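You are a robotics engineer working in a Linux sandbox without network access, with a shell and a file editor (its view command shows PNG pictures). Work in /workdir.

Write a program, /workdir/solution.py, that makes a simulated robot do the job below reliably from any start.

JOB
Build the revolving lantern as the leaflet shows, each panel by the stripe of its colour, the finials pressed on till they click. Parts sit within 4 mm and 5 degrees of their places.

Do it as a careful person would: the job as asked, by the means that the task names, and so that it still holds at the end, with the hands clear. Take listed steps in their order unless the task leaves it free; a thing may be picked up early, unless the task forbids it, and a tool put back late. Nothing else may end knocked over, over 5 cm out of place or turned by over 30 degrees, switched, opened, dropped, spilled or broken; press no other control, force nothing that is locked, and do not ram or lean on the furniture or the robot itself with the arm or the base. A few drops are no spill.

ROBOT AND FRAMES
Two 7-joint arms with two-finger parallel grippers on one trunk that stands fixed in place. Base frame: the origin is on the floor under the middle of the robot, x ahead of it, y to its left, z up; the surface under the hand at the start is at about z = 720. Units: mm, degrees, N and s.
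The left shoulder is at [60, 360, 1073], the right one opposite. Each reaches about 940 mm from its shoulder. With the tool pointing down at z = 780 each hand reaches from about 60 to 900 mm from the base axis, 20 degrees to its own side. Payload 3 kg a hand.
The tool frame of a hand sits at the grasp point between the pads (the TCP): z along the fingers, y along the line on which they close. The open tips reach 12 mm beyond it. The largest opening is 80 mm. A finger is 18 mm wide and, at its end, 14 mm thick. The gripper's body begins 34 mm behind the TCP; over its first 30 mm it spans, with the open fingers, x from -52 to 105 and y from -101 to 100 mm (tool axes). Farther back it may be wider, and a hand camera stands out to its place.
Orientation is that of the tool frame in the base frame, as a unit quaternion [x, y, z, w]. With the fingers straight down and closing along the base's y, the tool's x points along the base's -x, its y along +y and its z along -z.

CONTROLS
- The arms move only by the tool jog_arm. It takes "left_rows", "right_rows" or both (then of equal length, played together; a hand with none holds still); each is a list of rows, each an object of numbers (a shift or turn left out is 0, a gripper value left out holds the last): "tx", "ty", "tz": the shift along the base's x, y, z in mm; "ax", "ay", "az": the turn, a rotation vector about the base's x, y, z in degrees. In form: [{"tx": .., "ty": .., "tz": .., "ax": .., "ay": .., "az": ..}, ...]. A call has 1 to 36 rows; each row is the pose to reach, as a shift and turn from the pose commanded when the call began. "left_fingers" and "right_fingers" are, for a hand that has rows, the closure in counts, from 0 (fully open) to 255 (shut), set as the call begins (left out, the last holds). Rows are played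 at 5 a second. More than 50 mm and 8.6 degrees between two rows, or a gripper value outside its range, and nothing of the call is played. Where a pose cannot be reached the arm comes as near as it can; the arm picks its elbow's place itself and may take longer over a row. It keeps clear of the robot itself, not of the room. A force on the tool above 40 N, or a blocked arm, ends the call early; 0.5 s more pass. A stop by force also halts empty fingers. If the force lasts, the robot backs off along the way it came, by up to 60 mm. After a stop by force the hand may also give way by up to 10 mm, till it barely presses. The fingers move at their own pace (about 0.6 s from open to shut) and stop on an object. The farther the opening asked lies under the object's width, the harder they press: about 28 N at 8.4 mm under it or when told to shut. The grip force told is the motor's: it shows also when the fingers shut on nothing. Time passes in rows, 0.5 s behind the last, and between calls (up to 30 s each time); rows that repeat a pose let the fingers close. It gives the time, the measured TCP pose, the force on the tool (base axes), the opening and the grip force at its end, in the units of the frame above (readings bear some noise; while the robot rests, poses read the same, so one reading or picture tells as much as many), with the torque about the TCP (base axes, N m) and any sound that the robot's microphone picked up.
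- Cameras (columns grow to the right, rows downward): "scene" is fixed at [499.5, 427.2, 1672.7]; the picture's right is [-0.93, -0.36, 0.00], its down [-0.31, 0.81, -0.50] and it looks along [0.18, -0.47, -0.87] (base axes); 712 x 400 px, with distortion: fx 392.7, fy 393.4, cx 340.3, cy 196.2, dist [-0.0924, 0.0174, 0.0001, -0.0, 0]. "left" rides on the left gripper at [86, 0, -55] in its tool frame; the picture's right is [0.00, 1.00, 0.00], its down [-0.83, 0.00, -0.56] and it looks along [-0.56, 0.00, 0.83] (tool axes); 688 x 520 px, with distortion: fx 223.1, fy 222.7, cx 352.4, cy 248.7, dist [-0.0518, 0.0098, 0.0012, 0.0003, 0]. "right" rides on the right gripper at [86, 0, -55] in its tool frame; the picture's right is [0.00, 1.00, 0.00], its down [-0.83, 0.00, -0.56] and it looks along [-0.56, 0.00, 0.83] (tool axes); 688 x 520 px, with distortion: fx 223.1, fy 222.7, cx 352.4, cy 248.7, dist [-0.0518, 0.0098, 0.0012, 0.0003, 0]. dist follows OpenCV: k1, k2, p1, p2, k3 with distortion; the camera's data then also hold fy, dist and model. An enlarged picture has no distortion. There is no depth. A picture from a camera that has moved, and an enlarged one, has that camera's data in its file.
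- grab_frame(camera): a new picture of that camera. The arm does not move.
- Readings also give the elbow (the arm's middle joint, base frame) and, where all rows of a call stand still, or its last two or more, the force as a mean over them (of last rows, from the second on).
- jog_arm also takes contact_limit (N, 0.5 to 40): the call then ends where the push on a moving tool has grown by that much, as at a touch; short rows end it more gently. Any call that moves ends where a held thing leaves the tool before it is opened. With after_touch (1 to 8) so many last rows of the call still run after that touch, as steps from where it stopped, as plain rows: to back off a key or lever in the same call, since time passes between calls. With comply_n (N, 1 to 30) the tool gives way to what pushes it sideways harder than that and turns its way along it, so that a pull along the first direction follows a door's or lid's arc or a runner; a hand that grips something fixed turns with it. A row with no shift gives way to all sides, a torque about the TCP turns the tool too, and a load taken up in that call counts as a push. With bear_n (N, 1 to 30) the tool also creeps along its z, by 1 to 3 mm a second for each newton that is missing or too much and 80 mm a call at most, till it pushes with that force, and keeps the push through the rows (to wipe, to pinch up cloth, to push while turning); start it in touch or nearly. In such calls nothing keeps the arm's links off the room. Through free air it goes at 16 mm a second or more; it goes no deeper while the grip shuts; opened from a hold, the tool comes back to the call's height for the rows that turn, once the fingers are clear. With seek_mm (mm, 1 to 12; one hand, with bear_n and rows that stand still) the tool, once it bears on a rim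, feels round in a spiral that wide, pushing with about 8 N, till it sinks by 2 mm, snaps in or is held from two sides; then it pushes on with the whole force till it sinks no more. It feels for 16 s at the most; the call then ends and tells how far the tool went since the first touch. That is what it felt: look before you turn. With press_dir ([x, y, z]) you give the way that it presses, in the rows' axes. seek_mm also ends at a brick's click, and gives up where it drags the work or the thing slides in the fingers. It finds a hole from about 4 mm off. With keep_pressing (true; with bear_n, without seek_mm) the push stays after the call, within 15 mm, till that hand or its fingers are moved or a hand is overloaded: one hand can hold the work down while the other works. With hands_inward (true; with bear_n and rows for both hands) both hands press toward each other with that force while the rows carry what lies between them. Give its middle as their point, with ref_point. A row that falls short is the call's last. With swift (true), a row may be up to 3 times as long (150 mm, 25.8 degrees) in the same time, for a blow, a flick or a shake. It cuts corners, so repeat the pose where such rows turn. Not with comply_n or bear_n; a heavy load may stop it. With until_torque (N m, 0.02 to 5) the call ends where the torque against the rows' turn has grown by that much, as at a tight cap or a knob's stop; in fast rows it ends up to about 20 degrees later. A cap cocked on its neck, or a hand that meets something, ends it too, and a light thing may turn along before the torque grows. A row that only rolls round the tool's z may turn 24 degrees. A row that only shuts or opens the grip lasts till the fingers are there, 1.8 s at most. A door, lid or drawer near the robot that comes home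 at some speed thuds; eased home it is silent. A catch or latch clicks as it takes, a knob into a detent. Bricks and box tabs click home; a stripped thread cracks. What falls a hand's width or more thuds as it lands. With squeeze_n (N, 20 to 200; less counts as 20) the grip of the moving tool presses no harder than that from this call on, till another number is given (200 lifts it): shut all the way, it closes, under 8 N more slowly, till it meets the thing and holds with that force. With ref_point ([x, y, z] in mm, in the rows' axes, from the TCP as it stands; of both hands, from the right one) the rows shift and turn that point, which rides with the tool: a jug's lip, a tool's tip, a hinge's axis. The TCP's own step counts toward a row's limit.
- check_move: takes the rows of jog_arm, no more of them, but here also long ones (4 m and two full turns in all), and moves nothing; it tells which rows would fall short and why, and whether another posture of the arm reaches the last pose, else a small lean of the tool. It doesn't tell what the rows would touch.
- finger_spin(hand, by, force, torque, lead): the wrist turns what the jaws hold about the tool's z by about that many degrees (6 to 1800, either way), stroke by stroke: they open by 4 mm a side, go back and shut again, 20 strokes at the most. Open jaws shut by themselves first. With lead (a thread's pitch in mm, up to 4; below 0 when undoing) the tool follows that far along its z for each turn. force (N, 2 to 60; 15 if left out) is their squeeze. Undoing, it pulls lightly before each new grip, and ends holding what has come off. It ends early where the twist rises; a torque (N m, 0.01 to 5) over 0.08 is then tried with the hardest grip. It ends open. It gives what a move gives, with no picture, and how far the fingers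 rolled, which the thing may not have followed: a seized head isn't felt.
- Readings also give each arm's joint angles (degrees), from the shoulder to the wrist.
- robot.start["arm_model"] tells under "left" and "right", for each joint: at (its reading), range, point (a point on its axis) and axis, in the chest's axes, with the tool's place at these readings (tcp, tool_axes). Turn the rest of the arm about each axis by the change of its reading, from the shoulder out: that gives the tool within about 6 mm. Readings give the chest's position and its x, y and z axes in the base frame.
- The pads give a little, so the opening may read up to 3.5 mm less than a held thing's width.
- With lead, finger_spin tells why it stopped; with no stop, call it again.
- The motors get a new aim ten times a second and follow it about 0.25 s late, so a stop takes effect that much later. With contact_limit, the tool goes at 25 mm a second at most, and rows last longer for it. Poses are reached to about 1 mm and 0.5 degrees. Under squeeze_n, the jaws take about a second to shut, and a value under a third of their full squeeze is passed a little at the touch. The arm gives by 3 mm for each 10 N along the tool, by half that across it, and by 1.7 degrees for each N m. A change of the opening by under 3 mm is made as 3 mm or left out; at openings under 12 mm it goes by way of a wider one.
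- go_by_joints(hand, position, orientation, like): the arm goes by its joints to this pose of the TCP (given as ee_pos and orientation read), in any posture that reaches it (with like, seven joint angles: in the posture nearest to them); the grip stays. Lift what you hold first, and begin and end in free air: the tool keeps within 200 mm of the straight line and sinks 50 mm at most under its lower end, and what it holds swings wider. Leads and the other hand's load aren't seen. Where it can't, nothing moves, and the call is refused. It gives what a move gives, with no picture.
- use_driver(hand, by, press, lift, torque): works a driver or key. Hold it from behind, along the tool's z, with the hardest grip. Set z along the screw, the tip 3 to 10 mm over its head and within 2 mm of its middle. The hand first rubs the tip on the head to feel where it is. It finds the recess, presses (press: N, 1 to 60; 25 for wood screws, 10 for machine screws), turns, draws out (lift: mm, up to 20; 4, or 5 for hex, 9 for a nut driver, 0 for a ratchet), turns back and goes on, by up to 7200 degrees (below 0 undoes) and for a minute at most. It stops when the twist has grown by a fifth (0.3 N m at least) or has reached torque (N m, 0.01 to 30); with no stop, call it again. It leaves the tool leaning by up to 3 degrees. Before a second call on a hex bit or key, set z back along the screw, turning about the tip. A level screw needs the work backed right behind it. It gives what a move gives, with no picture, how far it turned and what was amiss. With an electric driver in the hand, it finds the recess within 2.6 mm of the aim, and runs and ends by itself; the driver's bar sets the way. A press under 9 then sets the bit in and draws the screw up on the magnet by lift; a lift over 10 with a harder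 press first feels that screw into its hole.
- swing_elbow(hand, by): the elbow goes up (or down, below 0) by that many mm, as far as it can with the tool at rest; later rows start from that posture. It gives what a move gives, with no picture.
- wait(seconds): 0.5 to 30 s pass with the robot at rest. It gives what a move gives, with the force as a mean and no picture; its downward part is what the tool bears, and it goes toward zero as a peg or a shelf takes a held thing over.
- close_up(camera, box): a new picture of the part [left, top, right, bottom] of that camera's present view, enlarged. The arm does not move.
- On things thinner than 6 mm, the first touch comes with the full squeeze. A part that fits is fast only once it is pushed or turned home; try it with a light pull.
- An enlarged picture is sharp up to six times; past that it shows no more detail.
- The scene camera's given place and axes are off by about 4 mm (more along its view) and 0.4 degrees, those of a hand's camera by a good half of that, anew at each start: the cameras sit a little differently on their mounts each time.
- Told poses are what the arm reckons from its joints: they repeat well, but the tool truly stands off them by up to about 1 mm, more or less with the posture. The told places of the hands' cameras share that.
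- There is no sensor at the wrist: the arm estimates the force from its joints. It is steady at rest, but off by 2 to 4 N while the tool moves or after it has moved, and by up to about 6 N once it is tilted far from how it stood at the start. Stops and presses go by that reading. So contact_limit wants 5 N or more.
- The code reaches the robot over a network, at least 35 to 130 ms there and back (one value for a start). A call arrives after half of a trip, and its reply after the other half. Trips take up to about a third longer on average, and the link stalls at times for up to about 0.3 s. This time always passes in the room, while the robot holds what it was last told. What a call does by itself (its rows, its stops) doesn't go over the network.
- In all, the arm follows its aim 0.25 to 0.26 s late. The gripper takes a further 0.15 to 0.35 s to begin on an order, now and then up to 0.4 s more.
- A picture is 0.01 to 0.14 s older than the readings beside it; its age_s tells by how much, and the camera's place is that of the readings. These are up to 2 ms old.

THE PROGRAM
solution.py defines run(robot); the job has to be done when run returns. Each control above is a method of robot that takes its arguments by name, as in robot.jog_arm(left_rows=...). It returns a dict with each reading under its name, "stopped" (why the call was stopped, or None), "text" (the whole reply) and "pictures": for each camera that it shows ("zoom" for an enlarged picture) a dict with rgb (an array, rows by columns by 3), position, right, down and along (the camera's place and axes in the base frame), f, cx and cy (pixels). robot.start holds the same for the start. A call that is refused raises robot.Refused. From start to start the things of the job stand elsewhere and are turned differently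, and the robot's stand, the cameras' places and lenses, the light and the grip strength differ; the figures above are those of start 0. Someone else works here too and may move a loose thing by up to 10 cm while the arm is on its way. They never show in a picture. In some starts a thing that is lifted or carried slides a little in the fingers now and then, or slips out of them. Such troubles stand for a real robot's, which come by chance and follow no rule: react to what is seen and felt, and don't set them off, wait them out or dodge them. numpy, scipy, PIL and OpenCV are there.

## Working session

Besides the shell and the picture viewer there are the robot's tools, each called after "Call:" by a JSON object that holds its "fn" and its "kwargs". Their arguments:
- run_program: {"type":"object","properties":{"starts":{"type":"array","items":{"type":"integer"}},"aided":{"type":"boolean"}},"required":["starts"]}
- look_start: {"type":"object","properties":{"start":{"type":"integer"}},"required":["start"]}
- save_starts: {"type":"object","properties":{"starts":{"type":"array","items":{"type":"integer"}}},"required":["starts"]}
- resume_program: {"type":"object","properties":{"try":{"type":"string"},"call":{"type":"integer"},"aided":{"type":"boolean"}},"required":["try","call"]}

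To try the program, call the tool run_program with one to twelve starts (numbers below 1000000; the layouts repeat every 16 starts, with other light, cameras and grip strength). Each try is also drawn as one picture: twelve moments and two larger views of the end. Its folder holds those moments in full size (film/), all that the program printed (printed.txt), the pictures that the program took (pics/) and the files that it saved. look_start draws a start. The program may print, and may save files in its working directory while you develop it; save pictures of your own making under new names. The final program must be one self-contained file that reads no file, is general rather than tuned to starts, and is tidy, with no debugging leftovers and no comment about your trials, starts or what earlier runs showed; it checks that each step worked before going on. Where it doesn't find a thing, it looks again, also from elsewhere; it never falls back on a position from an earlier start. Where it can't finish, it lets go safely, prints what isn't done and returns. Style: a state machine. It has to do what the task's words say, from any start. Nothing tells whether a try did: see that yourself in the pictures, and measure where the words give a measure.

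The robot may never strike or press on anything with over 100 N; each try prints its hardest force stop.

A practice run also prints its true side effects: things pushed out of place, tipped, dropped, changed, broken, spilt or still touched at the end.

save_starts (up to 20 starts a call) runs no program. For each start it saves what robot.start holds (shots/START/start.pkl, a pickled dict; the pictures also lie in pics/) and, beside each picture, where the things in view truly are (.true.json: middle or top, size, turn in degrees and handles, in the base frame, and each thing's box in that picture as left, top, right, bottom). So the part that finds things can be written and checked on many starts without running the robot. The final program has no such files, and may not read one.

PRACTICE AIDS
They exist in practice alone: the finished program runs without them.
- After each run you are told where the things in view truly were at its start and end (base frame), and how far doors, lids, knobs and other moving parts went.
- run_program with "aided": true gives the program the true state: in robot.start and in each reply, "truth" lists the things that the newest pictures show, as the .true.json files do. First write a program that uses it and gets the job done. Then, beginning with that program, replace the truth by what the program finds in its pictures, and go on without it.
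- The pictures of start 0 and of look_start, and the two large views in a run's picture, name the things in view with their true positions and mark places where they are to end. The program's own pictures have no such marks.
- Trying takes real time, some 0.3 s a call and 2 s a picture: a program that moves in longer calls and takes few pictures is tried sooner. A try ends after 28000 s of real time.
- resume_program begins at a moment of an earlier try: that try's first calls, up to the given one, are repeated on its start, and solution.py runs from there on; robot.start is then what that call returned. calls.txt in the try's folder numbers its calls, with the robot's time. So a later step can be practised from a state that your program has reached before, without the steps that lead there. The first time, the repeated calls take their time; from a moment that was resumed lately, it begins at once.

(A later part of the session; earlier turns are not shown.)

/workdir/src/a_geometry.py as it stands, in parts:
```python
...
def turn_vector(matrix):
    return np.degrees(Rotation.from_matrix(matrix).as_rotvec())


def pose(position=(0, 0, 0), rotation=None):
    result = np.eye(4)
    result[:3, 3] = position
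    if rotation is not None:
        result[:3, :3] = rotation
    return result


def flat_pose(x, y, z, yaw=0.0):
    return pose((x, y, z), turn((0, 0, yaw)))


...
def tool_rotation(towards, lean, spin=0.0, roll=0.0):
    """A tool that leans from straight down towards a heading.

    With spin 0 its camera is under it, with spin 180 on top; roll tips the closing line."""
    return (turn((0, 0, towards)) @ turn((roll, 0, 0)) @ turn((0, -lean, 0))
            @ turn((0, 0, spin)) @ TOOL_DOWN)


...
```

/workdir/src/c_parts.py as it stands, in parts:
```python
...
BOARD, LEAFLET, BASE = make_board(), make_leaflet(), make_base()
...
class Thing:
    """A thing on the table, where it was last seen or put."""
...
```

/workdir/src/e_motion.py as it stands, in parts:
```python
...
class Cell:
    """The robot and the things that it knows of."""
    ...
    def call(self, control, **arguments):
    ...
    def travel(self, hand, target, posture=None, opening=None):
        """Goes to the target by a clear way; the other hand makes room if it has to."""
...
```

Call:
{"fn": "run_program", "kwargs": {"starts": [0,7,11]}}

```text
start 0: the program ran to its end; ended at 43 s after 32 calls; force stops 0; side effects: none; picture: runs/009_start0/film.png
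truly, at the start (base frame, mm): lantern post middle [615.0, 270.0, 811.0], turned -90.0 degrees; red lantern panel middle [782.0, -305.0, 791.0], turned -90.0 degrees; lantern post middle [615.0, 220.0, 811.0], turned -90.0 degrees; yellow lantern panel middle [717.0, -305.0, 791.0], turned -90.0 degrees; lantern post middle [615.0, 170.0, 811.0], turned -90.0 degrees; red lantern panel middle [717.0, -442.0, 791.0], turned -90.0 degrees; lantern post middle [615.0, 120.0, 811.0], turned -90.0 degrees; yellow lantern panel middle [782.0, -442.0, 791.0], turned -90.0 degrees; battery tea light middle [841.0, -489.0, 749.0], turned 145.0 degrees; battery tea light middle [825.0, -193.0, 749.0], turned 1.0 degrees; lantern spindle middle [615.0, 320.0, 791.0], turned -90.0 degrees; carp carousel middle [644.0, -349.0, 766.0], turned -46.0 degrees; lantern crown middle [760.0, 190.0, 744.0], turned -90.0 degrees; gilt finial middle [651.0, -37.0, 741.0], turned -137.0 degrees; gilt finial middle [648.0, -72.0, 741.0], turned 176.0 degrees; gilt finial middle [610.0, -110.0, 744.0], turned -90.0 degrees
truly, at the end (base frame, mm): lantern post middle [615.0, 270.0, 811.0], turned -90.0 degrees; red lantern panel middle [782.0, -305.0, 791.0], turned -90.0 degrees; lantern post middle [615.0, 220.0, 811.0], turned -90.0 degrees; yellow lantern panel middle [717.0, -305.0, 791.0], turned -90.0 degrees; lantern post middle [615.0, 170.0, 811.0], turned -90.0 degrees; red lantern panel middle [717.0, -442.0, 791.0], turned -90.0 degrees; lantern post middle [615.0, 120.0, 811.0], turned -90.0 degrees; yellow lantern panel middle [782.0, -442.0, 791.0], turned -90.0 degrees; battery tea light middle [841.0, -489.0, 749.0], turned 145.0 degrees; battery tea light middle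 [825.0, -193.0, 749.0], turned 1.0 degrees; lantern spindle middle [615.0, 320.0, 791.0], turned -90.0 degrees; carp carousel middle [644.0, -349.0, 766.0], turned -46.0 degrees; lantern crown middle [760.0, 190.0, 744.0], turned -90.0 degrees; gilt finial middle [651.0, -37.0, 741.0], turned -137.0 degrees; gilt finial middle [648.0, -72.0, 741.0], turned 176.0 degrees; gilt finial middle [610.0, -110.0, 744.0], turned -90.0 degrees
5.5 -149.2] [-0.7, -1.4, -1.0] None
plan [ 13.86  28.25   3.42  99.26  36.67  49.46 -96.83]
travel t 30.1 real 29.9 err [ 0.3 -0.2  0.2] [-0.08  0.01 -0.33] q [-17.8  34.7  40.4 101.1  10.3  43.  -81.3] [1.7, -0.2, -0.2] None
servo t 31.1 real 31.7 err [ 0.2 -0.2  0. ] [-0.08 -0.04 -0.18] q [-17.9  34.7  40.4 101.   10.3  43.  -81.4] [1.8, -0.2, -0.2] None
servo t 32.2 real 32.6 err [0.  0.8 0.1] [-0.08 -0.01  0.33] q [-17.8  34.8  40.5 100.8  10.2  43.3 -81.7] [1.3, -0.1, -0.4] None
(0.3, 0, 0) t 33.2 real 33.4 err [-0.3 -0.1  0. ] [0. 0. 0.] q [-17.8  34.8  40.5 100.8  10.2  43.3 -81.7] [1.3, -0.1, -0.4] None
(0, 0.3, 0) t 34.3 real 34.4 err [ 0.  -0.3  0. ] [0. 0. 0.] q [-17.8  34.8  40.5 100.8  10.2  43.3 -81.7] [1.3, -0.1, -0.4] None
(-0.6, 0, 0) t 35.3 real 35.3 err [0.6 0.  0.1] [0. 0. 0.] q [-17.8  34.8  40.5 100.8  10.2  43.3 -81.7] [1.3, -0.1, -0.4] None
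(0, -0.6, 0) t 36.4 real 37.1 err [ 0.   0.6 -0.1] [0. 0. 0.] q [-17.8  34.8  40.5 100.8  10.2  43.3 -81.7] [1.3, -0.1, -0.4] None
(0, 0, -3) t 37.4 real 37.9 err [-0.5 -0.7 -0.2] [0. 0. 0.] q [-17.8  35.   40.4 101.1  10.2  43.  -81.8] [0.6, -0.2, 0.6] None
(0, 0, -20) t 39.1 real 39.4 err [-0.1  0.   0. ] [0. 0. 0.] q [-17.3  36.8  39.8 101.5   9.6  41.  -82.4] [1.2, -1.4, 1.5] None
plan [  -4.02    9.      9.85  116.92   -6.02   34.42 -170.18]
gbj t 42.0 real 42.0 err [ 0.4 -0.1 -0.4] [ 0.11 -0.04  0.02] q [  -5.2    9.    11.   117.    -6.2   34.2 -170.1] [0.3, 0.5, -2.3] None
time_s: 42.0
left_ee_pos: [512.0, 151.8, 1063.1]
left_orientation: [0.0, 1.0, 0.0, 0.0]
left_ft_force: [1.3, -0.6, 1.4]
left_ft_torque: [0.04, 0.14, 0.11]
left_gripper_width: 80.0
left_gripper_force: 0.0
left_joint angles: [19.2, -8.0, 5.3, 129.0, 0.9, 58.9, 24.0]
left_elbow: [93.0, 340.0, 1397.1]
right_ee_pos: [700.4, -300.1, 1049.6]
right_orientation: [0.985, 0.0, 0.174, -0.001]
right_ft_force: [0.3, 0.5, -2.3]
right_ft_torque: [-0.14, 0.01, -0.25]
right_gripper_width: 80.0
right_gripper_force: 0.0
right_joint angles: [-5.2, 9.0, 11.0, 117.0, -6.2, 34.2, -170.1]
right_elbow: [190.0, -356.1, 1372.3]
chest position: [-0.2, -0.1, 1073.1]
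chest axes: [[1.0, -0.0001, 0.0], [0.0001, 1.0, 0.0001], [0.0, -0.0001, 1.0]]
(516, 688, 3) 207.9 352.7 247.2 ['stopped', 'text', '0.93 times; it has an f, cx and cy of its own', 'pictures'] real 44.3
(516, 688, 3) 358.3 603.3 257.1 ['stopped', 'text', '1.61 times; it has an f, cx and cy of its own', 'pictures'] real 45.7
(398, 712, 3) 765.6 336.1 191.1 real 46.8
wall 1798285537.2548847

start 7: the program ran to its end; ended at 44 s after 32 calls; force stops 0; side effects: none; picture: runs/009_start7/film.png
truly, at the start (base frame, mm): lantern post middle [615.0, 270.0, 811.0], turned -90.0 degrees; red lantern panel middle [782.0, -305.0, 791.0], turned -90.0 degrees; lantern post middle [615.0, 220.0, 811.0], turned -90.0 degrees; yellow lantern panel middle [717.0, -305.0, 791.0], turned -90.0 degrees; lantern post middle [615.0, 170.0, 811.0], turned -90.0 degrees; red lantern panel middle [717.0, -442.0, 791.0], turned -90.0 degrees; lantern post middle [615.0, 120.0, 811.0], turned -90.0 degrees; yellow lantern panel middle [782.0, -442.0, 791.0], turned -90.0 degrees; battery tea light middle [571.0, 66.0, 749.0], turned -75.0 degrees; battery tea light middle [835.0, -358.0, 749.0], turned 132.0 degrees; lantern spindle middle [615.0, 320.0, 791.0], turned -90.0 degrees; carp carousel middle [566.0, -509.0, 761.0], turned -76.0 degrees; lantern crown middle [760.0, 190.0, 744.0], turned -90.0 degrees; gilt finial middle [639.0, 13.0, 741.0], turned 105.0 degrees; gilt finial middle [635.0, -54.0, 741.0], turned 59.0 degrees; gilt finial middle [610.0, -110.0, 744.0], turned -90.0 degrees
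truly, at the end (base frame, mm): lantern post middle [615.0, 270.0, 811.0], turned -90.0 degrees; red lantern panel middle [782.0, -305.0, 791.0], turned -90.0 degrees; lantern post middle [615.0, 220.0, 811.0], turned -90.0 degrees; yellow lantern panel middle [717.0, -305.0, 791.0], turned -90.0 degrees; lantern post middle [615.0, 170.0, 811.0], turned -90.0 degrees; red lantern panel middle [717.0, -442.0, 791.0], turned -90.0 degrees; lantern post middle [615.0, 120.0, 811.0], turned -90.0 degrees; yellow lantern panel middle [782.0, -442.0, 791.0], turned -90.0 degrees; battery tea light middle [571.0, 66.0, 749.0], turned -75.0 degrees; battery tea light middle [835.0, -358.0, 749.0], turned 132.0 degrees; lantern spindle middle [615.0, 320.0, 791.0], turned -90.0 degrees; carp carousel middle [566.0, -509.0, 761.0], turned -76.0 degrees; lantern crown middle [760.0, 190.0, 744.0], turned -90.0 degrees; gilt finial middle [639.0, 13.0, 741.0], turned 105.0 degrees; gilt finial middle [635.0, -54.0, 741.0], turned 59.0 degrees; gilt finial middle [610.0, -110.0, 744.0], turned -90.0 degrees
 -140.1] [-0.6, 1.0, -0.3] None
plan [ 11.84  28.24   5.76  99.44  35.38  48.97 -96.13]
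travel t 32.0 real 32.3 err [0.4 0.3 0.7] [-0.   -0.31 -0.08] q [-31.2  44.4  57.2 101.1 -10.5  42.8 -68.7] [-1.2, 1.4, -0.2] None
servo t 33.0 real 33.9 err [-0.2  0.2 -0.9] [ 0.25  0.26 -0.02] q [-31.2  44.7  57.2 101.  -10.3  43.1 -68.8] [-1.1, 2.1, 0.6] None
servo t 34.0 real 34.8 err [-0.1  0.5  0.4] [-0.43 -0.08 -0.02] q [-30.9  44.2  56.9 101.  -10.6  43.2 -68.5] [-1.9, 2.4, 1.4] None
(0.3, 0, 0) t 35.2 real 35.7 err [-0.3  0.  -0.1] [0. 0. 0.] q [-30.9  44.2  56.9 101.  -10.6  43.2 -68.5] [-2.0, 2.4, 1.4] None
(0, 0.3, 0) t 36.2 real 36.6 err [ 0.  -0.3  0. ] [0. 0. 0.] q [-30.9  44.2  56.9 101.  -10.6  43.2 -68.5] [-2.0, 2.4, 1.4] None
(-0.6, 0, 0) t 37.2 real 37.4 err [0.6 0.  0. ] [0. 0. 0.] q [-30.9  44.2  56.9 101.  -10.6  43.2 -68.5] [-2.0, 2.4, 1.5] None
(0, -0.6, 0) t 38.2 real 39.1 err [-0.5 -0.7  0.1] [0. 0. 0.] q [-31.1  44.1  57.  101.2 -10.6  43.1 -68.5] [-2.5, 2.8, 0.1] None
(0, 0, -3) t 39.1 real 40.0 err [ 0.  -0.1  0. ] [0. 0. 0.] q [-31.   44.3  56.8 101.2 -10.7  42.9 -68.6] [-1.9, 2.2, 0.7] None
(0, 0, -20) t 40.7 real 41.4 err [-0.1  0.6 -0.1] [0. 0. 0.] q [-30.   45.8  55.4 101.6 -11.5  41.  -68.9] [-1.5, 0.7, 1.5] None
plan [  -3.97    8.94    9.8   116.98   -5.97   34.42 -170.21]
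gbj t 43.9 real 44.7 err [-0.1 -0.2  0.6] [-0.04  0.08  0.23] q [  -4.8    9.    10.6  116.9   -6.2   34.5 -170.3] [-3.2, -0.4, -1.5] None
time_s: 43.9
left_ee_pos: [515.7, 188.3, 1047.4]
left_orientation: [0.0, 1.0, -0.001, 0.0]
left_ft_force: [-0.8, -0.5, -0.4]
left_ft_torque: [-0.12, -0.16, 0.11]
left_gripper_width: 80.1
left_gripper_force: 0.1
left_joint angles: [15.3, -8.8, 5.2, 132.3, 1.0, 56.4, 19.8]
left_elbow: [90.0, 344.2, 1398.2]
right_ee_pos: [699.9, -300.2, 1050.6]
right_orientation: [0.985, 0.002, 0.173, 0.0]
right_ft_force: [-3.2, -0.4, -1.5]
right_ft_torque: [0.11, -0.38, -0.08]
right_gripper_width: 80.1
right_gripper_force: 0.0
right_joint angles: [-4.8, 9.0, 10.6, 116.9, -6.2, 34.5, -170.3]
right_elbow: [190.0, -355.9, 1373.1]
chest position: [-0.0, 0.1, 1072.9]
chest axes: [[1.0, -0.0001, 0.0001], [0.0001, 1.0, 0.0], [-0.0001, 0.0, 1.0]]
(516, 688, 3) 207.9 352.7 247.2 ['stopped', 'text', '0.93 times; it has an f, cx and cy of its own', 'pictures'] real 47.1
(516, 688, 3) 358.3 603.3 257.1 ['stopped', 'text', '1.61 times; it has an f, cx and cy of its own', 'pictures'] real 48.4
(398, 712, 3) 1009.4 336.3 191.1 real 49.4
wall 1798285539.8022463

start 11: the program ran to its end; ended at 41 s after 32 calls; force stops 0; side effects: none; picture: runs/009_start11/film.png
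truly, at the start (base frame, mm): lantern post middle [615.0, 270.0, 811.0], turned -90.0 degrees; red lantern panel middle [782.0, -305.0, 791.0], turned -90.0 degrees; lantern post middle [615.0, 220.0, 811.0], turned -90.0 degrees; yellow lantern panel middle [717.0, -305.0, 791.0], turned -90.0 degrees; lantern post middle [615.0, 170.0, 811.0], turned -90.0 degrees; red lantern panel middle [717.0, -442.0, 791.0], turned -90.0 degrees; lantern post middle [615.0, 120.0, 811.0], turned -90.0 degrees; yellow lantern panel middle [782.0, -442.0, 791.0], turned -90.0 degrees; battery tea light middle [546.0, -45.0, 743.0], turned 79.0 degrees; battery tea light middle [697.0, -202.0, 749.0], turned -70.0 degrees; lantern spindle middle [615.0, 320.0, 791.0], turned -90.0 degrees; carp carousel middle [656.0, -532.0, 760.0], turned 51.0 degrees; lantern crown middle [760.0, 190.0, 744.0], turned -90.0 degrees; gilt finial middle [649.0, -3.0, 741.0], turned 162.0 degrees; gilt finial middle [610.0, -50.0, 744.0], turned -90.0 degrees; gilt finial middle [642.0, -64.0, 741.0], turned 87.0 degrees
truly, at the end (base frame, mm): lantern post middle [615.0, 270.0, 811.0], turned -90.0 degrees; red lantern panel middle [782.0, -305.0, 791.0], turned -90.0 degrees; lantern post middle [615.0, 220.0, 811.0], turned -90.0 degrees; yellow lantern panel middle [717.0, -305.0, 791.0], turned -90.0 degrees; lantern post middle [615.0, 170.0, 811.0], turned -90.0 degrees; red lantern panel middle [717.0, -442.0, 791.0], turned -90.0 degrees; lantern post middle [615.0, 120.0, 811.0], turned -90.0 degrees; yellow lantern panel middle [782.0, -442.0, 791.0], turned -90.0 degrees; battery tea light middle [546.0, -45.0, 743.0], turned 79.0 degrees; battery tea light middle [697.0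, -202.0, 749.0], turned -70.0 degrees; lantern spindle middle [615.0, 320.0, 791.0], turned -90.0 degrees; carp carousel middle [656.0, -532.0, 760.0], turned 51.0 degrees; lantern crown middle [760.0, 190.0, 744.0], turned -90.0 degrees; gilt finial middle [649.0, -3.0, 741.0], turned 162.0 degrees; gilt finial middle [610.0, -50.0, 744.0], turned -90.0 degrees; gilt finial middle [642.0, -64.0, 741.0], turned 87.0 degrees
147.7] [-1.3, -1.4, 1.0] None
plan [ 13.6   28.22   3.73  99.32  36.51  49.37 -96.75]
travel t 29.2 real 29.2 err [-0.3 -0.6 -0.1] [ 0.08 -0.23 -0.06] q [-20.4  35.8  43.4 101.4   7.7  42.5 -80.1] [1.5, -0.6, 1.7] None
servo t 30.2 real 31.0 err [-0.5  0.2 -0.1] [-0.    0.31  0.08] q [-20.2  36.   43.2 100.9   7.6  43.2 -79.8] [-1.3, -1.1, 0.2] None
servo t 31.2 real 31.9 err [ 0.6  0.2 -0.3] [ 0.16 -0.16 -0.04] q [-20.2  36.   43.3 101.1   7.6  42.6 -80. ] [-0.2, 0.5, 1.3] None
(0.3, 0, 0) t 32.2 real 32.8 err [-0.3  0.   0. ] [0. 0. 0.] q [-20.2  36.   43.3 101.1   7.6  42.6 -80. ] [-0.1, 0.3, 1.3] None
(0, 0.3, 0) t 33.3 real 33.9 err [ 0.  -0.3  0. ] [0. 0. 0.] q [-20.2  36.   43.3 101.1   7.6  42.6 -80. ] [0.0, 0.4, 1.2] None
(-0.6, 0, 0) t 34.3 real 34.8 err [0.6 0.  0. ] [0. 0. 0.] q [-20.2  36.   43.3 101.1   7.6  42.6 -80. ] [-0.3, 0.5, 1.4] None
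(0, -0.6, 0) t 35.3 real 36.4 err [0.  0.6 0. ] [0. 0. 0.] q [-20.2  36.   43.3 101.1   7.6  42.6 -80. ] [-0.2, 0.5, 1.4] None
(0, 0, -3) t 36.3 real 37.2 err [-1.  -0.3  0.7] [0. 0. 0.] q [-20.3  36.1  43.3 101.4   7.6  42.3 -80.1] [-1.1, -0.2, 2.0] None
(0, 0, -20) t 37.9 real 38.6 err [0.1 0.2 0. ] [0. 0. 0.] q [-19.6  37.9  42.5 101.8   7.   40.4 -80.6] [-0.7, -0.7, 0.5] None
plan [  -3.97    8.95    9.81  116.98   -5.98   34.4  -170.2 ]
gbj t 40.8 real 41.4 err [-0.1  0.1  0.2] [-0.25  0.19  0.07] q [  -5.8    9.1   11.7  116.7   -6.9   34.8 -169.7] [-2.2, -0.5, -0.6] None
time_s: 40.8
left_ee_pos: [481.8, 212.8, 1038.4]
left_orientation: [0.0, 1.0, 0.0, -0.001]
left_ft_force: [-0.9, -0.1, -0.2]
left_ft_torque: [0.02, 0.0, 0.02]
left_gripper_width: 80.0
left_gripper_force: 0.0
left_joint angles: [9.6, -15.3, 9.4, 140.3, 3.0, 54.9, 16.9]
left_elbow: [53.0, 347.8, 1398.9]
right_ee_pos: [699.9, -299.9, 1050.2]
right_orientation: [0.985, 0.001, 0.172, 0.002]
right_ft_force: [-2.2, -0.5, -0.6]
right_ft_torque: [0.04, 0.02, -0.2]
right_gripper_width: 80.0
right_gripper_force: 0.1
right_joint angles: [-5.8, 9.1, 11.7, 116.7, -6.9, 34.8, -169.7]
right_elbow: [190.9, -356.0, 1372.0]
chest position: [-0.0, -0.1, 1073.1]
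chest axes: [[1.0, -0.0001, 0.0001], [0.0001, 1.0, 0.0001], [-0.0001, -0.0001, 1.0]]
(516, 688, 3) 207.9 352.7 247.2 ['stopped', 'text', '0.93 times; it has an f, cx and cy of its own', 'pictures'] real 43.6
(516, 688, 3) 358.3 603.3 257.1 ['stopped', 'text', '1.61 times; it has an f, cx and cy of its own', 'pictures'] real 44.8
(398, 712, 3) 797.2 336.2 191.2 real 45.7
wall 1798285536.2038631
```

```bash
cd /workdir; head -22 runs/009_start0/printed.txt; head -22 runs/009_start7/printed.txt | cut -c1-170
```

```text
wall 1798285490.4285054
plan [ 14.59  18.57  -0.56 110.82  -8.85  31.46  20.87]
travel t 1.9 real 1.9 err [-0.6  0.2 -0.1] [-0.04  0.19  0.23] q [ 12.5  18.5   1.6 110.9  -9.9  31.7  21.4] [0.4, -0.2, -1.8] None
servo t 2.9 real 3.0 err [ 0.5 -0.3  0.3] [ 0.06  0.08 -0.34] q [ 12.7  18.7   1.5 110.6 -10.   31.8  21.9] [-0.3, -0.6, -2.0] None
servo t 4.0 real 4.0 err [ 0.   0.3 -0.3] [ 0.21 -0.39  0.15] q [ 12.5  18.5   1.6 111.2  -9.9  30.8  21.5] [0.2, -1.6, -2.3] None
(0.3, 0, 0) t 5.0 real 4.9 err [-0.1 -0.5  0. ] [0. 0. 0.] q [ 12.5  18.5   1.6 111.1  -9.9  30.9  21.4] [-0.1, -1.3, -2.4] None
(0, 0.3, 0) t 6.2 real 6.0 err [ 0.  -0.3  0.1] [0. 0. 0.] q [ 12.5  18.5   1.6 111.1  -9.9  30.9  21.4] [-0.1, -1.4, -2.4] None
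(-0.6, 0, 0) t 7.2 real 7.8 err [0.6 0.  0. ] [0. 0. 0.] q [ 12.5  18.5   1.6 111.1  -9.9  30.9  21.4] [-0.1, -1.4, -2.4] None
(0, -0.6, 0) t 8.3 real 8.9 err [0.  0.6 0. ] [0. 0. 0.] q [ 12.5  18.5   1.6 111.1  -9.9  30.9  21.4] [-0.1, -1.4, -2.5] None
(0, 0, -3) t 9.4 real 9.9 err [-0.6  0.1  0.2] [0. 0. 0.] q [ 12.5  18.6   1.6 111.4 -10.   30.5  21.5] [-0.1, -1.4, -0.9] None
(0, 0, -20) t 11.0 real 11.5 err [ 0.1  0.2 -0.1] [0. 0. 0.] q [ 12.7  20.4   1.2 112.  -10.5  28.1  22.1] [0.0, -1.8, 0.1] None
plan [ -14.27   31.96   20.96   96.67  -27.57   25.06 -156.98]
travel t 17.5 real 17.7 err [-0.6  0.6  0.1] [0.22 0.09 0.06] q [ -23.3   34.5   31.8   95.8  -37.7   27.8 -151.2] [1.4, 0.0, -3.3] None
servo t 18.5 real 18.6 err [-0.3 -0.4  0. ] [-0.22 -0.02 -0.06] q [ -23.    34.4   31.4   95.8  -38.2   27.7 -150.9] [0.6, -0.1, -2.5] None
servo t 19.6 real 19.5 err [0.6 0.  0.1] [-0.22 -0.02 -0.06] q [ -22.9   34.6   31.3   95.6  -38.2   27.8 -150.9] [-0.3, -0.8, -3.0] None
(0.3, 0, 0) t 20.6 real 20.5 err [-0.3  0.   0.1] [0. 0. 0.] q [ -22.9   34.6   31.3   95.6  -38.2   27.8 -150.9] [-0.2, -0.8, -3.0] None
(0, 0.3, 0) t 21.6 real 21.5 err [ 0.  -0.3  0. ] [0. 0. 0.] q [ -22.9   34.6   31.3   95.6  -38.2   27.8 -150.9] [-0.2, -0.8, -3.0] None
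(-0.6, 0, 0) t 22.7 real 23.2 err [0.6 0.  0. ] [0. 0. 0.] q [ -22.9   34.6   31.3   95.6  -38.2   27.8 -150.9] [-0.3, -0.8, -3.0] None
(0, -0.6, 0) t 23.7 real 24.2 err [ 0.   0.6 -0.1] [0. 0. 0.] q [ -22.9   34.6   31.3   95.6  -38.2   27.8 -150.9] [-0.2, -0.9, -3.0] None
(0, 0, -3) t 24.8 real 25.1 err [-0.3 -0.3 -0.1] [0. 0. 0.] q [ -22.8   34.7   31.1   95.8  -38.5   27.4 -150.6] [0.0, -1.1, -1.7] None
(0, 0, -20) t 26.4 real 26.4 err [-0.4  0.1 -0.5] [0. 0. 0.] q [ -21.8   36.3   29.5   96.   -40.2   25.5 -149.2] [-0.7, -1.4, -1.0] None
plan [ 13.86  28.25   3.42  99.26  36.67  49.46 -96.83]
wall 1798285490.4184995
plan [ 11.5   18.55   2.7  110.82 -10.67  31.62  22.08]
travel t 4.6 real 4.5 err [ 0.3 -0.9  0.5] [ 0.13 -0.04 -0.09] q [-10.7  20.6  26.2 110.1 -24.   33.7  30.6] [-2.0, 0.8, -0.8] None
servo t 6.3 real 6.0 err [-0.2  0.5 -0.6] [ 0.13 -0.04 -0.09] q [-10.5  20.7  26.1 110.1 -24.2  33.6  30.8] [-3.0, 0.2, 0.1] None
servo t 7.3 real 7.7 err [-0.4  0.3  0.4] [-0.34  0.19 -0.06] q [-10.2  20.6  26.  109.8 -24.5  34.3  31. ] [-0.9, 1.4, -0.6] None
(0.3, 0, 0) t 8.3 real 8.7 err [-0.3  0.1  0. ] [0. 0. 0.] q [-10.2  20.6  26.  109.8 -24.5  34.3  31. ] [-0.8, 1.4, -0.6] None
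(0, 0.3, 0) t 9.3 real 9.6 err [ 0.  -0.3  0. ] [0. 0. 0.] q [-10.2  20.6  26.  109.8 -24.5  34.3  31. ] [-0.9, 1.4, -0.6] None
(-0.6, 0, 0) t 10.2 real 10.5 err [0.6 0.  0. ] [0. 0. 0.] q [-10.2  20.6  26.  109.8 -24.5  34.3  31. ] [-0.8, 1.4, -0.6] None
(0, -0.6, 0) t 11.2 real 11.6 err [0.  0.5 0. ] [0. 0. 0.] q [-10.2  20.6  26.  109.8 -24.5  34.3  31. ] [-0.9, 1.4, -0.6] None
(0, 0, -3) t 12.2 real 12.4 err [0.1 0.2 0.1] [0. 0. 0.] q [-10.1  20.9  25.8 109.9 -24.7  34.   31.2] [-3.0, 1.4, -0.4] None
(0, 0, -20) t 13.8 real 14.5 err [ 0.2  0.  -0.2] [0. 0. 0.] q [ -9.2  22.6  24.6 110.5 -26.5  31.8  32.6] [-3.2, 0.8, -0.5] None
plan [ -15.08   32.08   21.88   96.69  -28.47   25.23 -156.44]
travel t 20.0 real 20.7 err [0.2 0.5 0.4] [ 0.31  0.09 -0.27] q [ -36.4   42.3   49.8   93.7  -56.2   35.2 -141.7] [-2.8, 0.0, -0.9] None
servo t 20.9 real 21.6 err [-0.4 -0.6  0.4] [ 0.08 -0.38  0.14] q [ -36.7   42.1   49.7   94.1  -56.6   34.5 -141.9] [0.0, -0.4, -2.0] None
servo t 21.9 real 22.5 err [ 0.2  0.9 -0.6] [-0.16  0.34 -0.28] q [ -36.1   42.2   49.5   93.5  -56.4   35.6 -141.7] [-2.1, -0.2, 0.3] None
(0.3, 0, 0) t 22.9 real 23.4 err [-0.3  0.   0.1] [0. 0. 0.] q [ -36.1   42.2   49.5   93.5  -56.4   35.6 -141.7] [-2.1, -0.2, 0.3] None
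(0, 0.3, 0) t 23.9 real 24.3 err [ 0.  -0.4  0. ] [0. 0. 0.] q [ -36.1   42.2   49.5   93.5  -56.4   35.6 -141.7] [-2.1, -0.2, 0.3] None
(-0.6, 0, 0) t 24.9 real 26.0 err [0.6 0.1 0. ] [0. 0. 0.] q [ -36.1   42.2   49.5   93.5  -56.4   35.6 -141.7] [-2.1, -0.2, 0.3] None
(0, -0.6, 0) t 25.8 real 26.8 err [-0.3 -0.6  0.1] [0. 0. 0.] q [ -36.3   42.1   49.5   93.7  -56.4   35.5 -141.7] [-1.1, 1.4, 1.4] None
(0, 0, -3) t 26.8 real 27.6 err [-0.1  0.1 -0.3] [0. 0. 0.] q [ -36.1   42.3   49.3   93.7  -56.6   35.3 -141.5] [-2.6, 0.1, 1.3] None
(0, 0, -20) t 28.4 real 28.9 err [ 0.2 -0.3  0. ] [0. 0. 0.] q [ -35.    43.6   47.5   93.9  -58.3   33.6 -140.1] [-0.6, 1.0, -0.3] None
plan [ 11.84  28.24   5.76  99.44  35.38  48.97 -96.13]
```

```bash
cd /workdir; cat > dev/collect2.py <<'E'
np.set_printoptions(suppress=True,precision=2,linewidth=200)
def camera_pose(picture):
    axes = np.array([picture["right"], picture["down"], picture["along"]], float).T
    u, _, vt = np.linalg.svd(axes)
    return pose(picture["position"], u @ vt)
def run(robot):
    c=Cell(robot);h=c.right
    c.things=[Thing(BOARD,flat_pose(760,-80,720))]
    c.travel(h,pose((720,-200,1000),tool_rotation(0,20)))
    p0=h.pose.copy();cmd=np.zeros(6)
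    def step(d,n=1,**k):
        d=np.r_[d,np.zeros(6-len(d))]
        rows=[dict(zip(("tx","ty","tz","ax","ay","az"),(d*(i+1)/n).tolist())) for i in range(n)]
        before=h.pose.copy()
        r=c.call('jog_arm',right_rows=rows,**k);cmd[:]+=d
        print(d,n,k or '','moved',h.pose[:3,3]-before[:3,3],'err',h.pose[:3,3]-p0[:3,3]-cmd[:3],turn_vector(h.pose[:3,:3]@p0[:3,:3].T)-cmd[3:],r['stopped'] or '')
    for i in range(14): step((.2,0,0))
    for i in range(6): step((0,.5,0))
    for i in range(6): step((0,0,-1))
    for i in range(6): step((0,0,-3),3)
    for i in range(6): step((0,0,-3),3,contact_limit=7)
    for i in range(4): step((0,0,10*(-1)**i),3)
    for i in range(8): step((0,0,0,0,.1,0))
    for i in range(4): step((0,0,0,0,1,0))
    for i in range(3): step((0,0,0))
    for i in range(4): step((0,0,-5),3,comply_n=3)
    print('\n'*30+'end')
E
cat src/a_geometry.py src/b_arm.py src/c_parts.py src/e_motion.py dev/collect2.py > solution.py
```

```text
(no output)
```

Call:
{"fn": "run_program", "kwargs": {"starts": [0]}}

```text
start 0: the program ran to its end; ended at 62 s after 62 calls; force stops 0; side effects: none; picture: runs/010_start0/film.png
truly, at the start (base frame, mm): lantern post middle [615.0, 270.0, 811.0], turned -90.0 degrees; red lantern panel middle [782.0, -305.0, 791.0], turned -90.0 degrees; lantern post middle [615.0, 220.0, 811.0], turned -90.0 degrees; yellow lantern panel middle [717.0, -305.0, 791.0], turned -90.0 degrees; lantern post middle [615.0, 170.0, 811.0], turned -90.0 degrees; red lantern panel middle [717.0, -442.0, 791.0], turned -90.0 degrees; lantern post middle [615.0, 120.0, 811.0], turned -90.0 degrees; yellow lantern panel middle [782.0, -442.0, 791.0], turned -90.0 degrees; battery tea light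 middle [841.0, -489.0, 749.0], turned 145.0 degrees; battery tea light middle [825.0, -193.0, 749.0], turned 1.0 degrees; lantern spindle middle [615.0, 320.0, 791.0], turned -90.0 degrees; carp carousel middle [644.0, -349.0, 766.0], turned -46.0 degrees; lantern crown middle [760.0, 190.0, 744.0], turned -90.0 degrees; gilt finial middle [651.0, -37.0, 741.0], turned -137.0 degrees; gilt finial middle [648.0, -72.0, 741.0], turned 176.0 degrees; gilt finial middle [610.0, -110.0, 744.0], turned -90.0 degrees
truly, at the end (base frame, mm): lantern post middle [615.0, 270.0, 811.0], turned -90.0 degrees; red lantern panel middle [782.0, -305.0, 791.0], turned -90.0 degrees; lantern post middle [615.0, 220.0, 811.0], turned -90.0 degrees; yellow lantern panel middle [717.0, -305.0, 791.0], turned -90.0 degrees; lantern post middle [615.0, 170.0, 811.0], turned -90.0 degrees; red lantern panel middle [717.0, -442.0, 791.0], turned -90.0 degrees; lantern post middle [615.0, 120.0, 811.0], turned -90.0 degrees; yellow lantern panel middle [782.0, -442.0, 791.0], turned -90.0 degrees; battery tea light middle [841.0, -489.0, 749.0], turned 145.0 degrees; battery tea light middle [825.0, -193.0, 749.0], turned 1.0 degrees; lantern spindle middle [615.0, 320.0, 791.0], turned -90.0 degrees; carp carousel middle [644.0, -349.0, 766.0], turned -46.0 degrees; lantern crown middle [760.0, 190.0, 744.0], turned -90.0 degrees; gilt finial middle [651.0, -37.0, 741.0], turned -137.0 degrees; gilt finial middle [648.0, -72.0, 741.0], turned 176.0 degrees; gilt finial middle [610.0, -110.0, 744.0], turned -90.0 degrees
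 -3.  0.  0.  0.] 3 {'contact_limit': 7} moved [-0.1 -0.2 -2.3] err [0.4 0.1 0.4] [ 0.   -0.11 -0.  ] 
[ 0.  0. -3.  0.  0.  0.] 3 {'contact_limit': 7} moved [ 0.   0.2 -3.4] err [0.4 0.3 0. ] [ 0.   -0.11 -0.  ] 
[ 0.  0. -3.  0.  0.  0.] 3 {'contact_limit': 7} moved [ 0.1  0.  -3.1] err [ 0.5  0.3 -0.1] [ 0.   -0.11 -0.  ] 
[ 0.  0. 10.  0.  0.  0.] 3  moved [-0.3  0.1 10.1] err [0.2 0.4 0. ] [ 0.   -0.11 -0.  ] 
[  0.   0. -10.   0.   0.   0.] 3  moved [ 0.3 -0.3 -9.7] err [0.5 0.1 0.3] [ 0.   -0.11 -0.  ] 
[ 0.  0. 10.  0.  0.  0.] 3  moved [-0.4 -0.1  9.7] err [0.1 0.  0. ] [ 0.   -0.11 -0.  ] 
[  0.   0. -10.   0.   0.   0.] 3  moved [ 0.1 -0.2 -9.7] err [ 0.2 -0.2  0.3] [ 0.   -0.11 -0.  ] 
[0.  0.  0.  0.  0.1 0. ] 1  moved [ 0.   0.  -0.2] err [ 0.2 -0.2  0.1] [ 0.   -0.21 -0.  ] 
[0.  0.  0.  0.  0.1 0. ] 1  moved [0.  0.  0.1] err [ 0.2 -0.2  0.2] [ 0.   -0.31 -0.  ] 
[0.  0.  0.  0.  0.1 0. ] 1  moved [0. 0. 0.] err [ 0.2 -0.2  0.2] [ 0.   -0.41 -0.  ] 
[0.  0.  0.  0.  0.1 0. ] 1  moved [0. 0. 0.] err [ 0.2 -0.2  0.2] [ 0.   -0.51 -0.  ] 
[0.  0.  0.  0.  0.1 0. ] 1  moved [ 0.   0.  -0.1] err [ 0.2 -0.2  0.1] [-0.11 -0.14 -0.02] 
[0.  0.  0.  0.  0.1 0. ] 1  moved [0.  0.  0.1] err [ 0.2 -0.2  0.2] [-0.11 -0.24 -0.02] 
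[0.  0.  0.  0.  0.1 0. ] 1  moved [0. 0. 0.] err [ 0.2 -0.2  0.2] [-0.11 -0.34 -0.02] 
[0.  0.  0.  0.  0.1 0. ] 1  moved [0. 0. 0.] err [ 0.2 -0.2  0.2] [-0.11 -0.44 -0.02] 
[0. 0. 0. 0. 1. 0.] 1  moved [0.2 0.1 0. ] err [ 0.4 -0.1  0.2] [-0.   -0.29 -0.  ] 
[0. 0. 0. 0. 1. 0.] 1  moved [ 0.2 -0.4 -0.2] err [ 0.6 -0.5  0. ] [-0.01 -0.13 -0.  ] 
[0. 0. 0. 0. 1. 0.] 1  moved [-0.4 -0.1  0.5] err [ 0.2 -0.6  0.5] [ 0.24  0.03 -0.07] 
[0. 0. 0. 0. 1. 0.] 1  moved [-0.3  1.1 -0.2] err [-0.1  0.5  0.3] [-0.12 -0.16 -0.02] 
[0. 0. 0. 0. 0. 0.] 1  moved [ 0.  -0.2 -0.1] err [-0.1  0.3  0.2] [-0.12 -0.16 -0.02] 
[0. 0. 0. 0. 0. 0.] 1  moved [0.  0.1 0.1] err [-0.1  0.4  0.3] [-0.12 -0.16 -0.02] 
[0. 0. 0. 0. 0. 0.] 1  moved [0. 0. 0.] err [-0.1  0.4  0.3] [-0.12 -0.16 -0.02] 
[ 0.  0. -5.  0.  0.  0.] 3 {'comply_n': 3} moved [ 0.1 -0.1 -4.8] err [-0.   0.3  0.5] [-0.12 -0.16 -0.02] 
[ 0.  0. -5.  0.  0.  0.] 3 {'comply_n': 3} moved [-0.1 -0.1 -5.4] err [-0.1  0.2  0.1] [-0.12 -0.16 -0.02] 
[ 0.  0. -5.  0.  0.  0.] 3 {'comply_n': 3} moved [ 0.1  0.1 -4.6] err [-0.   0.3  0.5] [-0.12 -0.16 -0.02] 
[ 0.  0. -5.  0.  0.  0.] 3 {'comply_n': 3} moved [ 0.1  0.  -5. ] err [0.1 0.3 0.5] [-0.12 -0.16 -0.02] 






























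end
```

```bash
cd /workdir; grep -v '^$' runs/010_start0/printed.txt | sed 's/  */ /g'
```

```text
[0.2 0. 0. 0. 0. 0. ] 1 moved [0. 0. 0.] err [-0.2 0. 0. ] [ 0. -0.11 -0. ] 
[0.2 0. 0. 0. 0. 0. ] 1 moved [1.1 0.3 0.4] err [0.7 0.3 0.4] [ 0. -0.11 -0. ] 
[0.2 0. 0. 0. 0. 0. ] 1 moved [-0.4 -0.1 0.2] err [0.1 0.2 0.6] [ 0. -0.11 -0. ] 
[0.2 0. 0. 0. 0. 0. ] 1 moved [ 0. 0. -0.1] err [-0.1 0.2 0.5] [ 0. -0.11 -0. ] 
[0.2 0. 0. 0. 0. 0. ] 1 moved [0. 0. 0.] err [-0.3 0.2 0.5] [ 0. -0.11 -0. ] 
[0.2 0. 0. 0. 0. 0. ] 1 moved [ 1.1 0.5 -0.2] err [0.6 0.7 0.3] [ 0. -0.11 -0. ] 
[0.2 0. 0. 0. 0. 0. ] 1 moved [-0.1 -0.1 -0.1] err [0.3 0.6 0.2] [ 0. -0.11 -0. ] 
[0.2 0. 0. 0. 0. 0. ] 1 moved [ 0.2 -1.1 0.3] err [ 0.3 -0.5 0.5] [ 0. -0.11 -0. ] 
[0.2 0. 0. 0. 0. 0. ] 1 moved [ 0. 0.1 -0.1] err [ 0.1 -0.4 0.4] [ 0. -0.11 -0. ] 
[0.2 0. 0. 0. 0. 0. ] 1 moved [0. 0. 0.1] err [-0.1 -0.4 0.5] [ 0. -0.11 -0. ] 
[0.2 0. 0. 0. 0. 0. ] 1 moved [ 0.9 0.3 -0.2] err [ 0.6 -0.1 0.3] [ 0. -0.11 -0. ] 
[0.2 0. 0. 0. 0. 0. ] 1 moved [0. 0. 0.] err [ 0.4 -0.1 0.3] [ 0. -0.11 -0. ] 
[0.2 0. 0. 0. 0. 0. ] 1 moved [0. 0. 0.] err [ 0.2 -0.1 0.3] [ 0. -0.11 -0. ] 
[0.2 0. 0. 0. 0. 0. ] 1 moved [0. 0. 0.] err [-0. -0.1 0.3] [ 0. -0.11 -0. ] 
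[0. 0.5 0. 0. 0. 0. ] 1 moved [0. 0. 0.] err [-0. -0.6 0.3] [ 0. -0.11 -0. ] 
[0. 0.5 0. 0. 0. 0. ] 1 moved [0.4 1.4 0. ] err [0.4 0.3 0.3] [ 0. -0.11 -0. ] 
[0. 0.5 0. 0. 0. 0. ] 1 moved [ 0.1 -0.1 0.1] err [ 0.5 -0.3 0.4] [ 0. -0.11 -0. ] 
[0. 0.5 0. 0. 0. 0. ] 1 moved [-0.3 1.2 -0.1] err [0.2 0.4 0.3] [ 0. -0.11 -0. ] 
[0. 0.5 0. 0. 0. 0. ] 1 moved [ 0.1 -0.1 0.1] err [ 0.3 -0.2 0.4] [ 0. -0.11 -0. ] 
[0. 0.5 0. 0. 0. 0. ] 1 moved [-0.4 0.9 0. ] err [-0.1 0.2 0.4] [ 0. -0.11 -0. ] 
[ 0. 0. -1. 0. 0. 0.] 1 moved [ 0.1 0.2 -0.8] err [-0. 0.4 0.6] [ 0. -0.11 -0. ] 
[ 0. 0. -1. 0. 0. 0.] 1 moved [ 0.1 -0.1 -1.1] err [0.1 0.3 0.5] [ 0. -0.11 -0. ] 
[ 0. 0. -1. 0. 0. 0.] 1 moved [-0.2 0.1 -1.3] err [-0.1 0.4 0.2] [ 0. -0.11 -0. ] 
[ 0. 0. -1. 0. 0. 0.] 1 moved [ 0. -0.1 -1.2] err [-0.1 0.3 0. ] [ 0. -0.11 -0. ] 
[ 0. 0. -1. 0. 0. 0.] 1 moved [ 0.2 -0.2 -1.3] err [ 0.1 0.1 -0.3] [ 0. -0.11 -0. ] 
[ 0. 0. -1. 0. 0. 0.] 1 moved [ 0. 0. -0.9] err [ 0.1 0.1 -0.2] [ 0. -0.11 -0. ] 
[ 0. 0. -3. 0. 0. 0.] 3 moved [ 0.1 0.2 -2.9] err [ 0.2 0.3 -0.1] [ 0. -0.11 -0. ] 
[ 0. 0. -3. 0. 0. 0.] 3 moved [ 0.1 0.2 -2.6] err [0.3 0.5 0.3] [ 0. -0.11 -0. ] 
[ 0. 0. -3. 0. 0. 0.] 3 moved [-0.1 -0.1 -3.6] err [ 0.2 0.4 -0.3] [ 0. -0.11 -0. ] 
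[ 0. 0. -3. 0. 0. 0.] 3 moved [ 0.2 -0.1 -2.4] err [0.4 0.3 0.3] [ 0. -0.11 -0. ] 
[ 0. 0. -3. 0. 0. 0.] 3 moved [ 0. -0.2 -2.9] err [0.4 0.1 0.4] [ 0. -0.11 -0. ] 
[ 0. 0. -3. 0. 0. 0.] 3 moved [-0.2 0.4 -3.7] err [ 0.2 0.5 -0.3] [ 0. -0.11 -0. ] 
[ 0. 0. -3. 0. 0. 0.] 3 {'contact_limit': 7} moved [ 0.2 -0.1 -2.8] err [ 0.4 0.4 -0.1] [ 0. -0.11 -0. ] 
[ 0. 0. -3. 0. 0. 0.] 3 {'contact_limit': 7} moved [ 0.2 0. -2.4] err [0.6 0.4 0.5] [ 0. -0.11 -0. ] 
[ 0. 0. -3. 0. 0. 0.] 3 {'contact_limit': 7} moved [-0.1 -0.1 -3.8] err [ 0.5 0.3 -0.3] [ 0. -0.11 -0. ] 
[ 0. 0. -3. 0. 0. 0.] 3 {'contact_limit': 7} moved [-0.1 -0.2 -2.3] err [0.4 0.1 0.4] [ 0. -0.11 -0. ] 
[ 0. 0. -3. 0. 0. 0.] 3 {'contact_limit': 7} moved [ 0. 0.2 -3.4] err [0.4 0.3 0. ] [ 0. -0.11 -0. ] 
[ 0. 0. -3. 0. 0. 0.] 3 {'contact_limit': 7} moved [ 0.1 0. -3.1] err [ 0.5 0.3 -0.1] [ 0. -0.11 -0. ] 
[ 0. 0. 10. 0. 0. 0.] 3 moved [-0.3 0.1 10.1] err [0.2 0.4 0. ] [ 0. -0.11 -0. ] 
[ 0. 0. -10. 0. 0. 0.] 3 moved [ 0.3 -0.3 -9.7] err [0.5 0.1 0.3] [ 0. -0.11 -0. ] 
[ 0. 0. 10. 0. 0. 0.] 3 moved [-0.4 -0.1 9.7] err [0.1 0. 0. ] [ 0. -0.11 -0. ] 
[ 0. 0. -10. 0. 0. 0.] 3 moved [ 0.1 -0.2 -9.7] err [ 0.2 -0.2 0.3] [ 0. -0.11 -0. ] 
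[0. 0. 0. 0. 0.1 0. ] 1 moved [ 0. 0. -0.2] err [ 0.2 -0.2 0.1] [ 0. -0.21 -0. ] 
[0. 0. 0. 0. 0.1 0. ] 1 moved [0. 0. 0.1] err [ 0.2 -0.2 0.2] [ 0. -0.31 -0. ] 
[0. 0. 0. 0. 0.1 0. ] 1 moved [0. 0. 0.] err [ 0.2 -0.2 0.2] [ 0. -0.41 -0. ] 
[0. 0. 0. 0. 0.1 0. ] 1 moved [0. 0. 0.] err [ 0.2 -0.2 0.2] [ 0. -0.51 -0. ] 
[0. 0. 0. 0. 0.1 0. ] 1 moved [ 0. 0. -0.1] err [ 0.2 -0.2 0.1] [-0.11 -0.14 -0.02] 
[0. 0. 0. 0. 0.1 0. ] 1 moved [0. 0. 0.1] err [ 0.2 -0.2 0.2] [-0.11 -0.24 -0.02] 
[0. 0. 0. 0. 0.1 0. ] 1 moved [0. 0. 0.] err [ 0.2 -0.2 0.2] [-0.11 -0.34 -0.02] 
[0. 0. 0. 0. 0.1 0. ] 1 moved [0. 0. 0.] err [ 0.2 -0.2 0.2] [-0.11 -0.44 -0.02] 
[0. 0. 0. 0. 1. 0.] 1 moved [0.2 0.1 0. ] err [ 0.4 -0.1 0.2] [-0. -0.29 -0. ] 
[0. 0. 0. 0. 1. 0.] 1 moved [ 0.2 -0.4 -0.2] err [ 0.6 -0.5 0. ] [-0.01 -0.13 -0. ] 
[0. 0. 0. 0. 1. 0.] 1 moved [-0.4 -0.1 0.5] err [ 0.2 -0.6 0.5] [ 0.24 0.03 -0.07] 
[0. 0. 0. 0. 1. 0.] 1 moved [-0.3 1.1 -0.2] err [-0.1 0.5 0.3] [-0.12 -0.16 -0.02] 
[0. 0. 0. 0. 0. 0.] 1 moved [ 0. -0.2 -0.1] err [-0.1 0.3 0.2] [-0.12 -0.16 -0.02] 
[0. 0. 0. 0. 0. 0.] 1 moved [0. 0.1 0.1] err [-0.1 0.4 0.3] [-0.12 -0.16 -0.02] 
[0. 0. 0. 0. 0. 0.] 1 moved [0. 0. 0.] err [-0.1 0.4 0.3] [-0.12 -0.16 -0.02] 
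[ 0. 0. -5. 0. 0. 0.] 3 {'comply_n': 3} moved [ 0.1 -0.1 -4.8] err [-0. 0.3 0.5] [-0.12 -0.16 -0.02] 
[ 0. 0. -5. 0. 0. 0.] 3 {'comply_n': 3} moved [-0.1 -0.1 -5.4] err [-0.1 0.2 0.1] [-0.12 -0.16 -0.02] 
[ 0. 0. -5. 0. 0. 0.] 3 {'comply_n': 3} moved [ 0.1 0.1 -4.6] err [-0. 0.3 0.5] [-0.12 -0.16 -0.02] 
[ 0. 0. -5. 0. 0. 0.] 3 {'comply_n': 3} moved [ 0.1 0. -5. ] err [0.1 0.3 0.5] [-0.12 -0.16 -0.02] 
end
```

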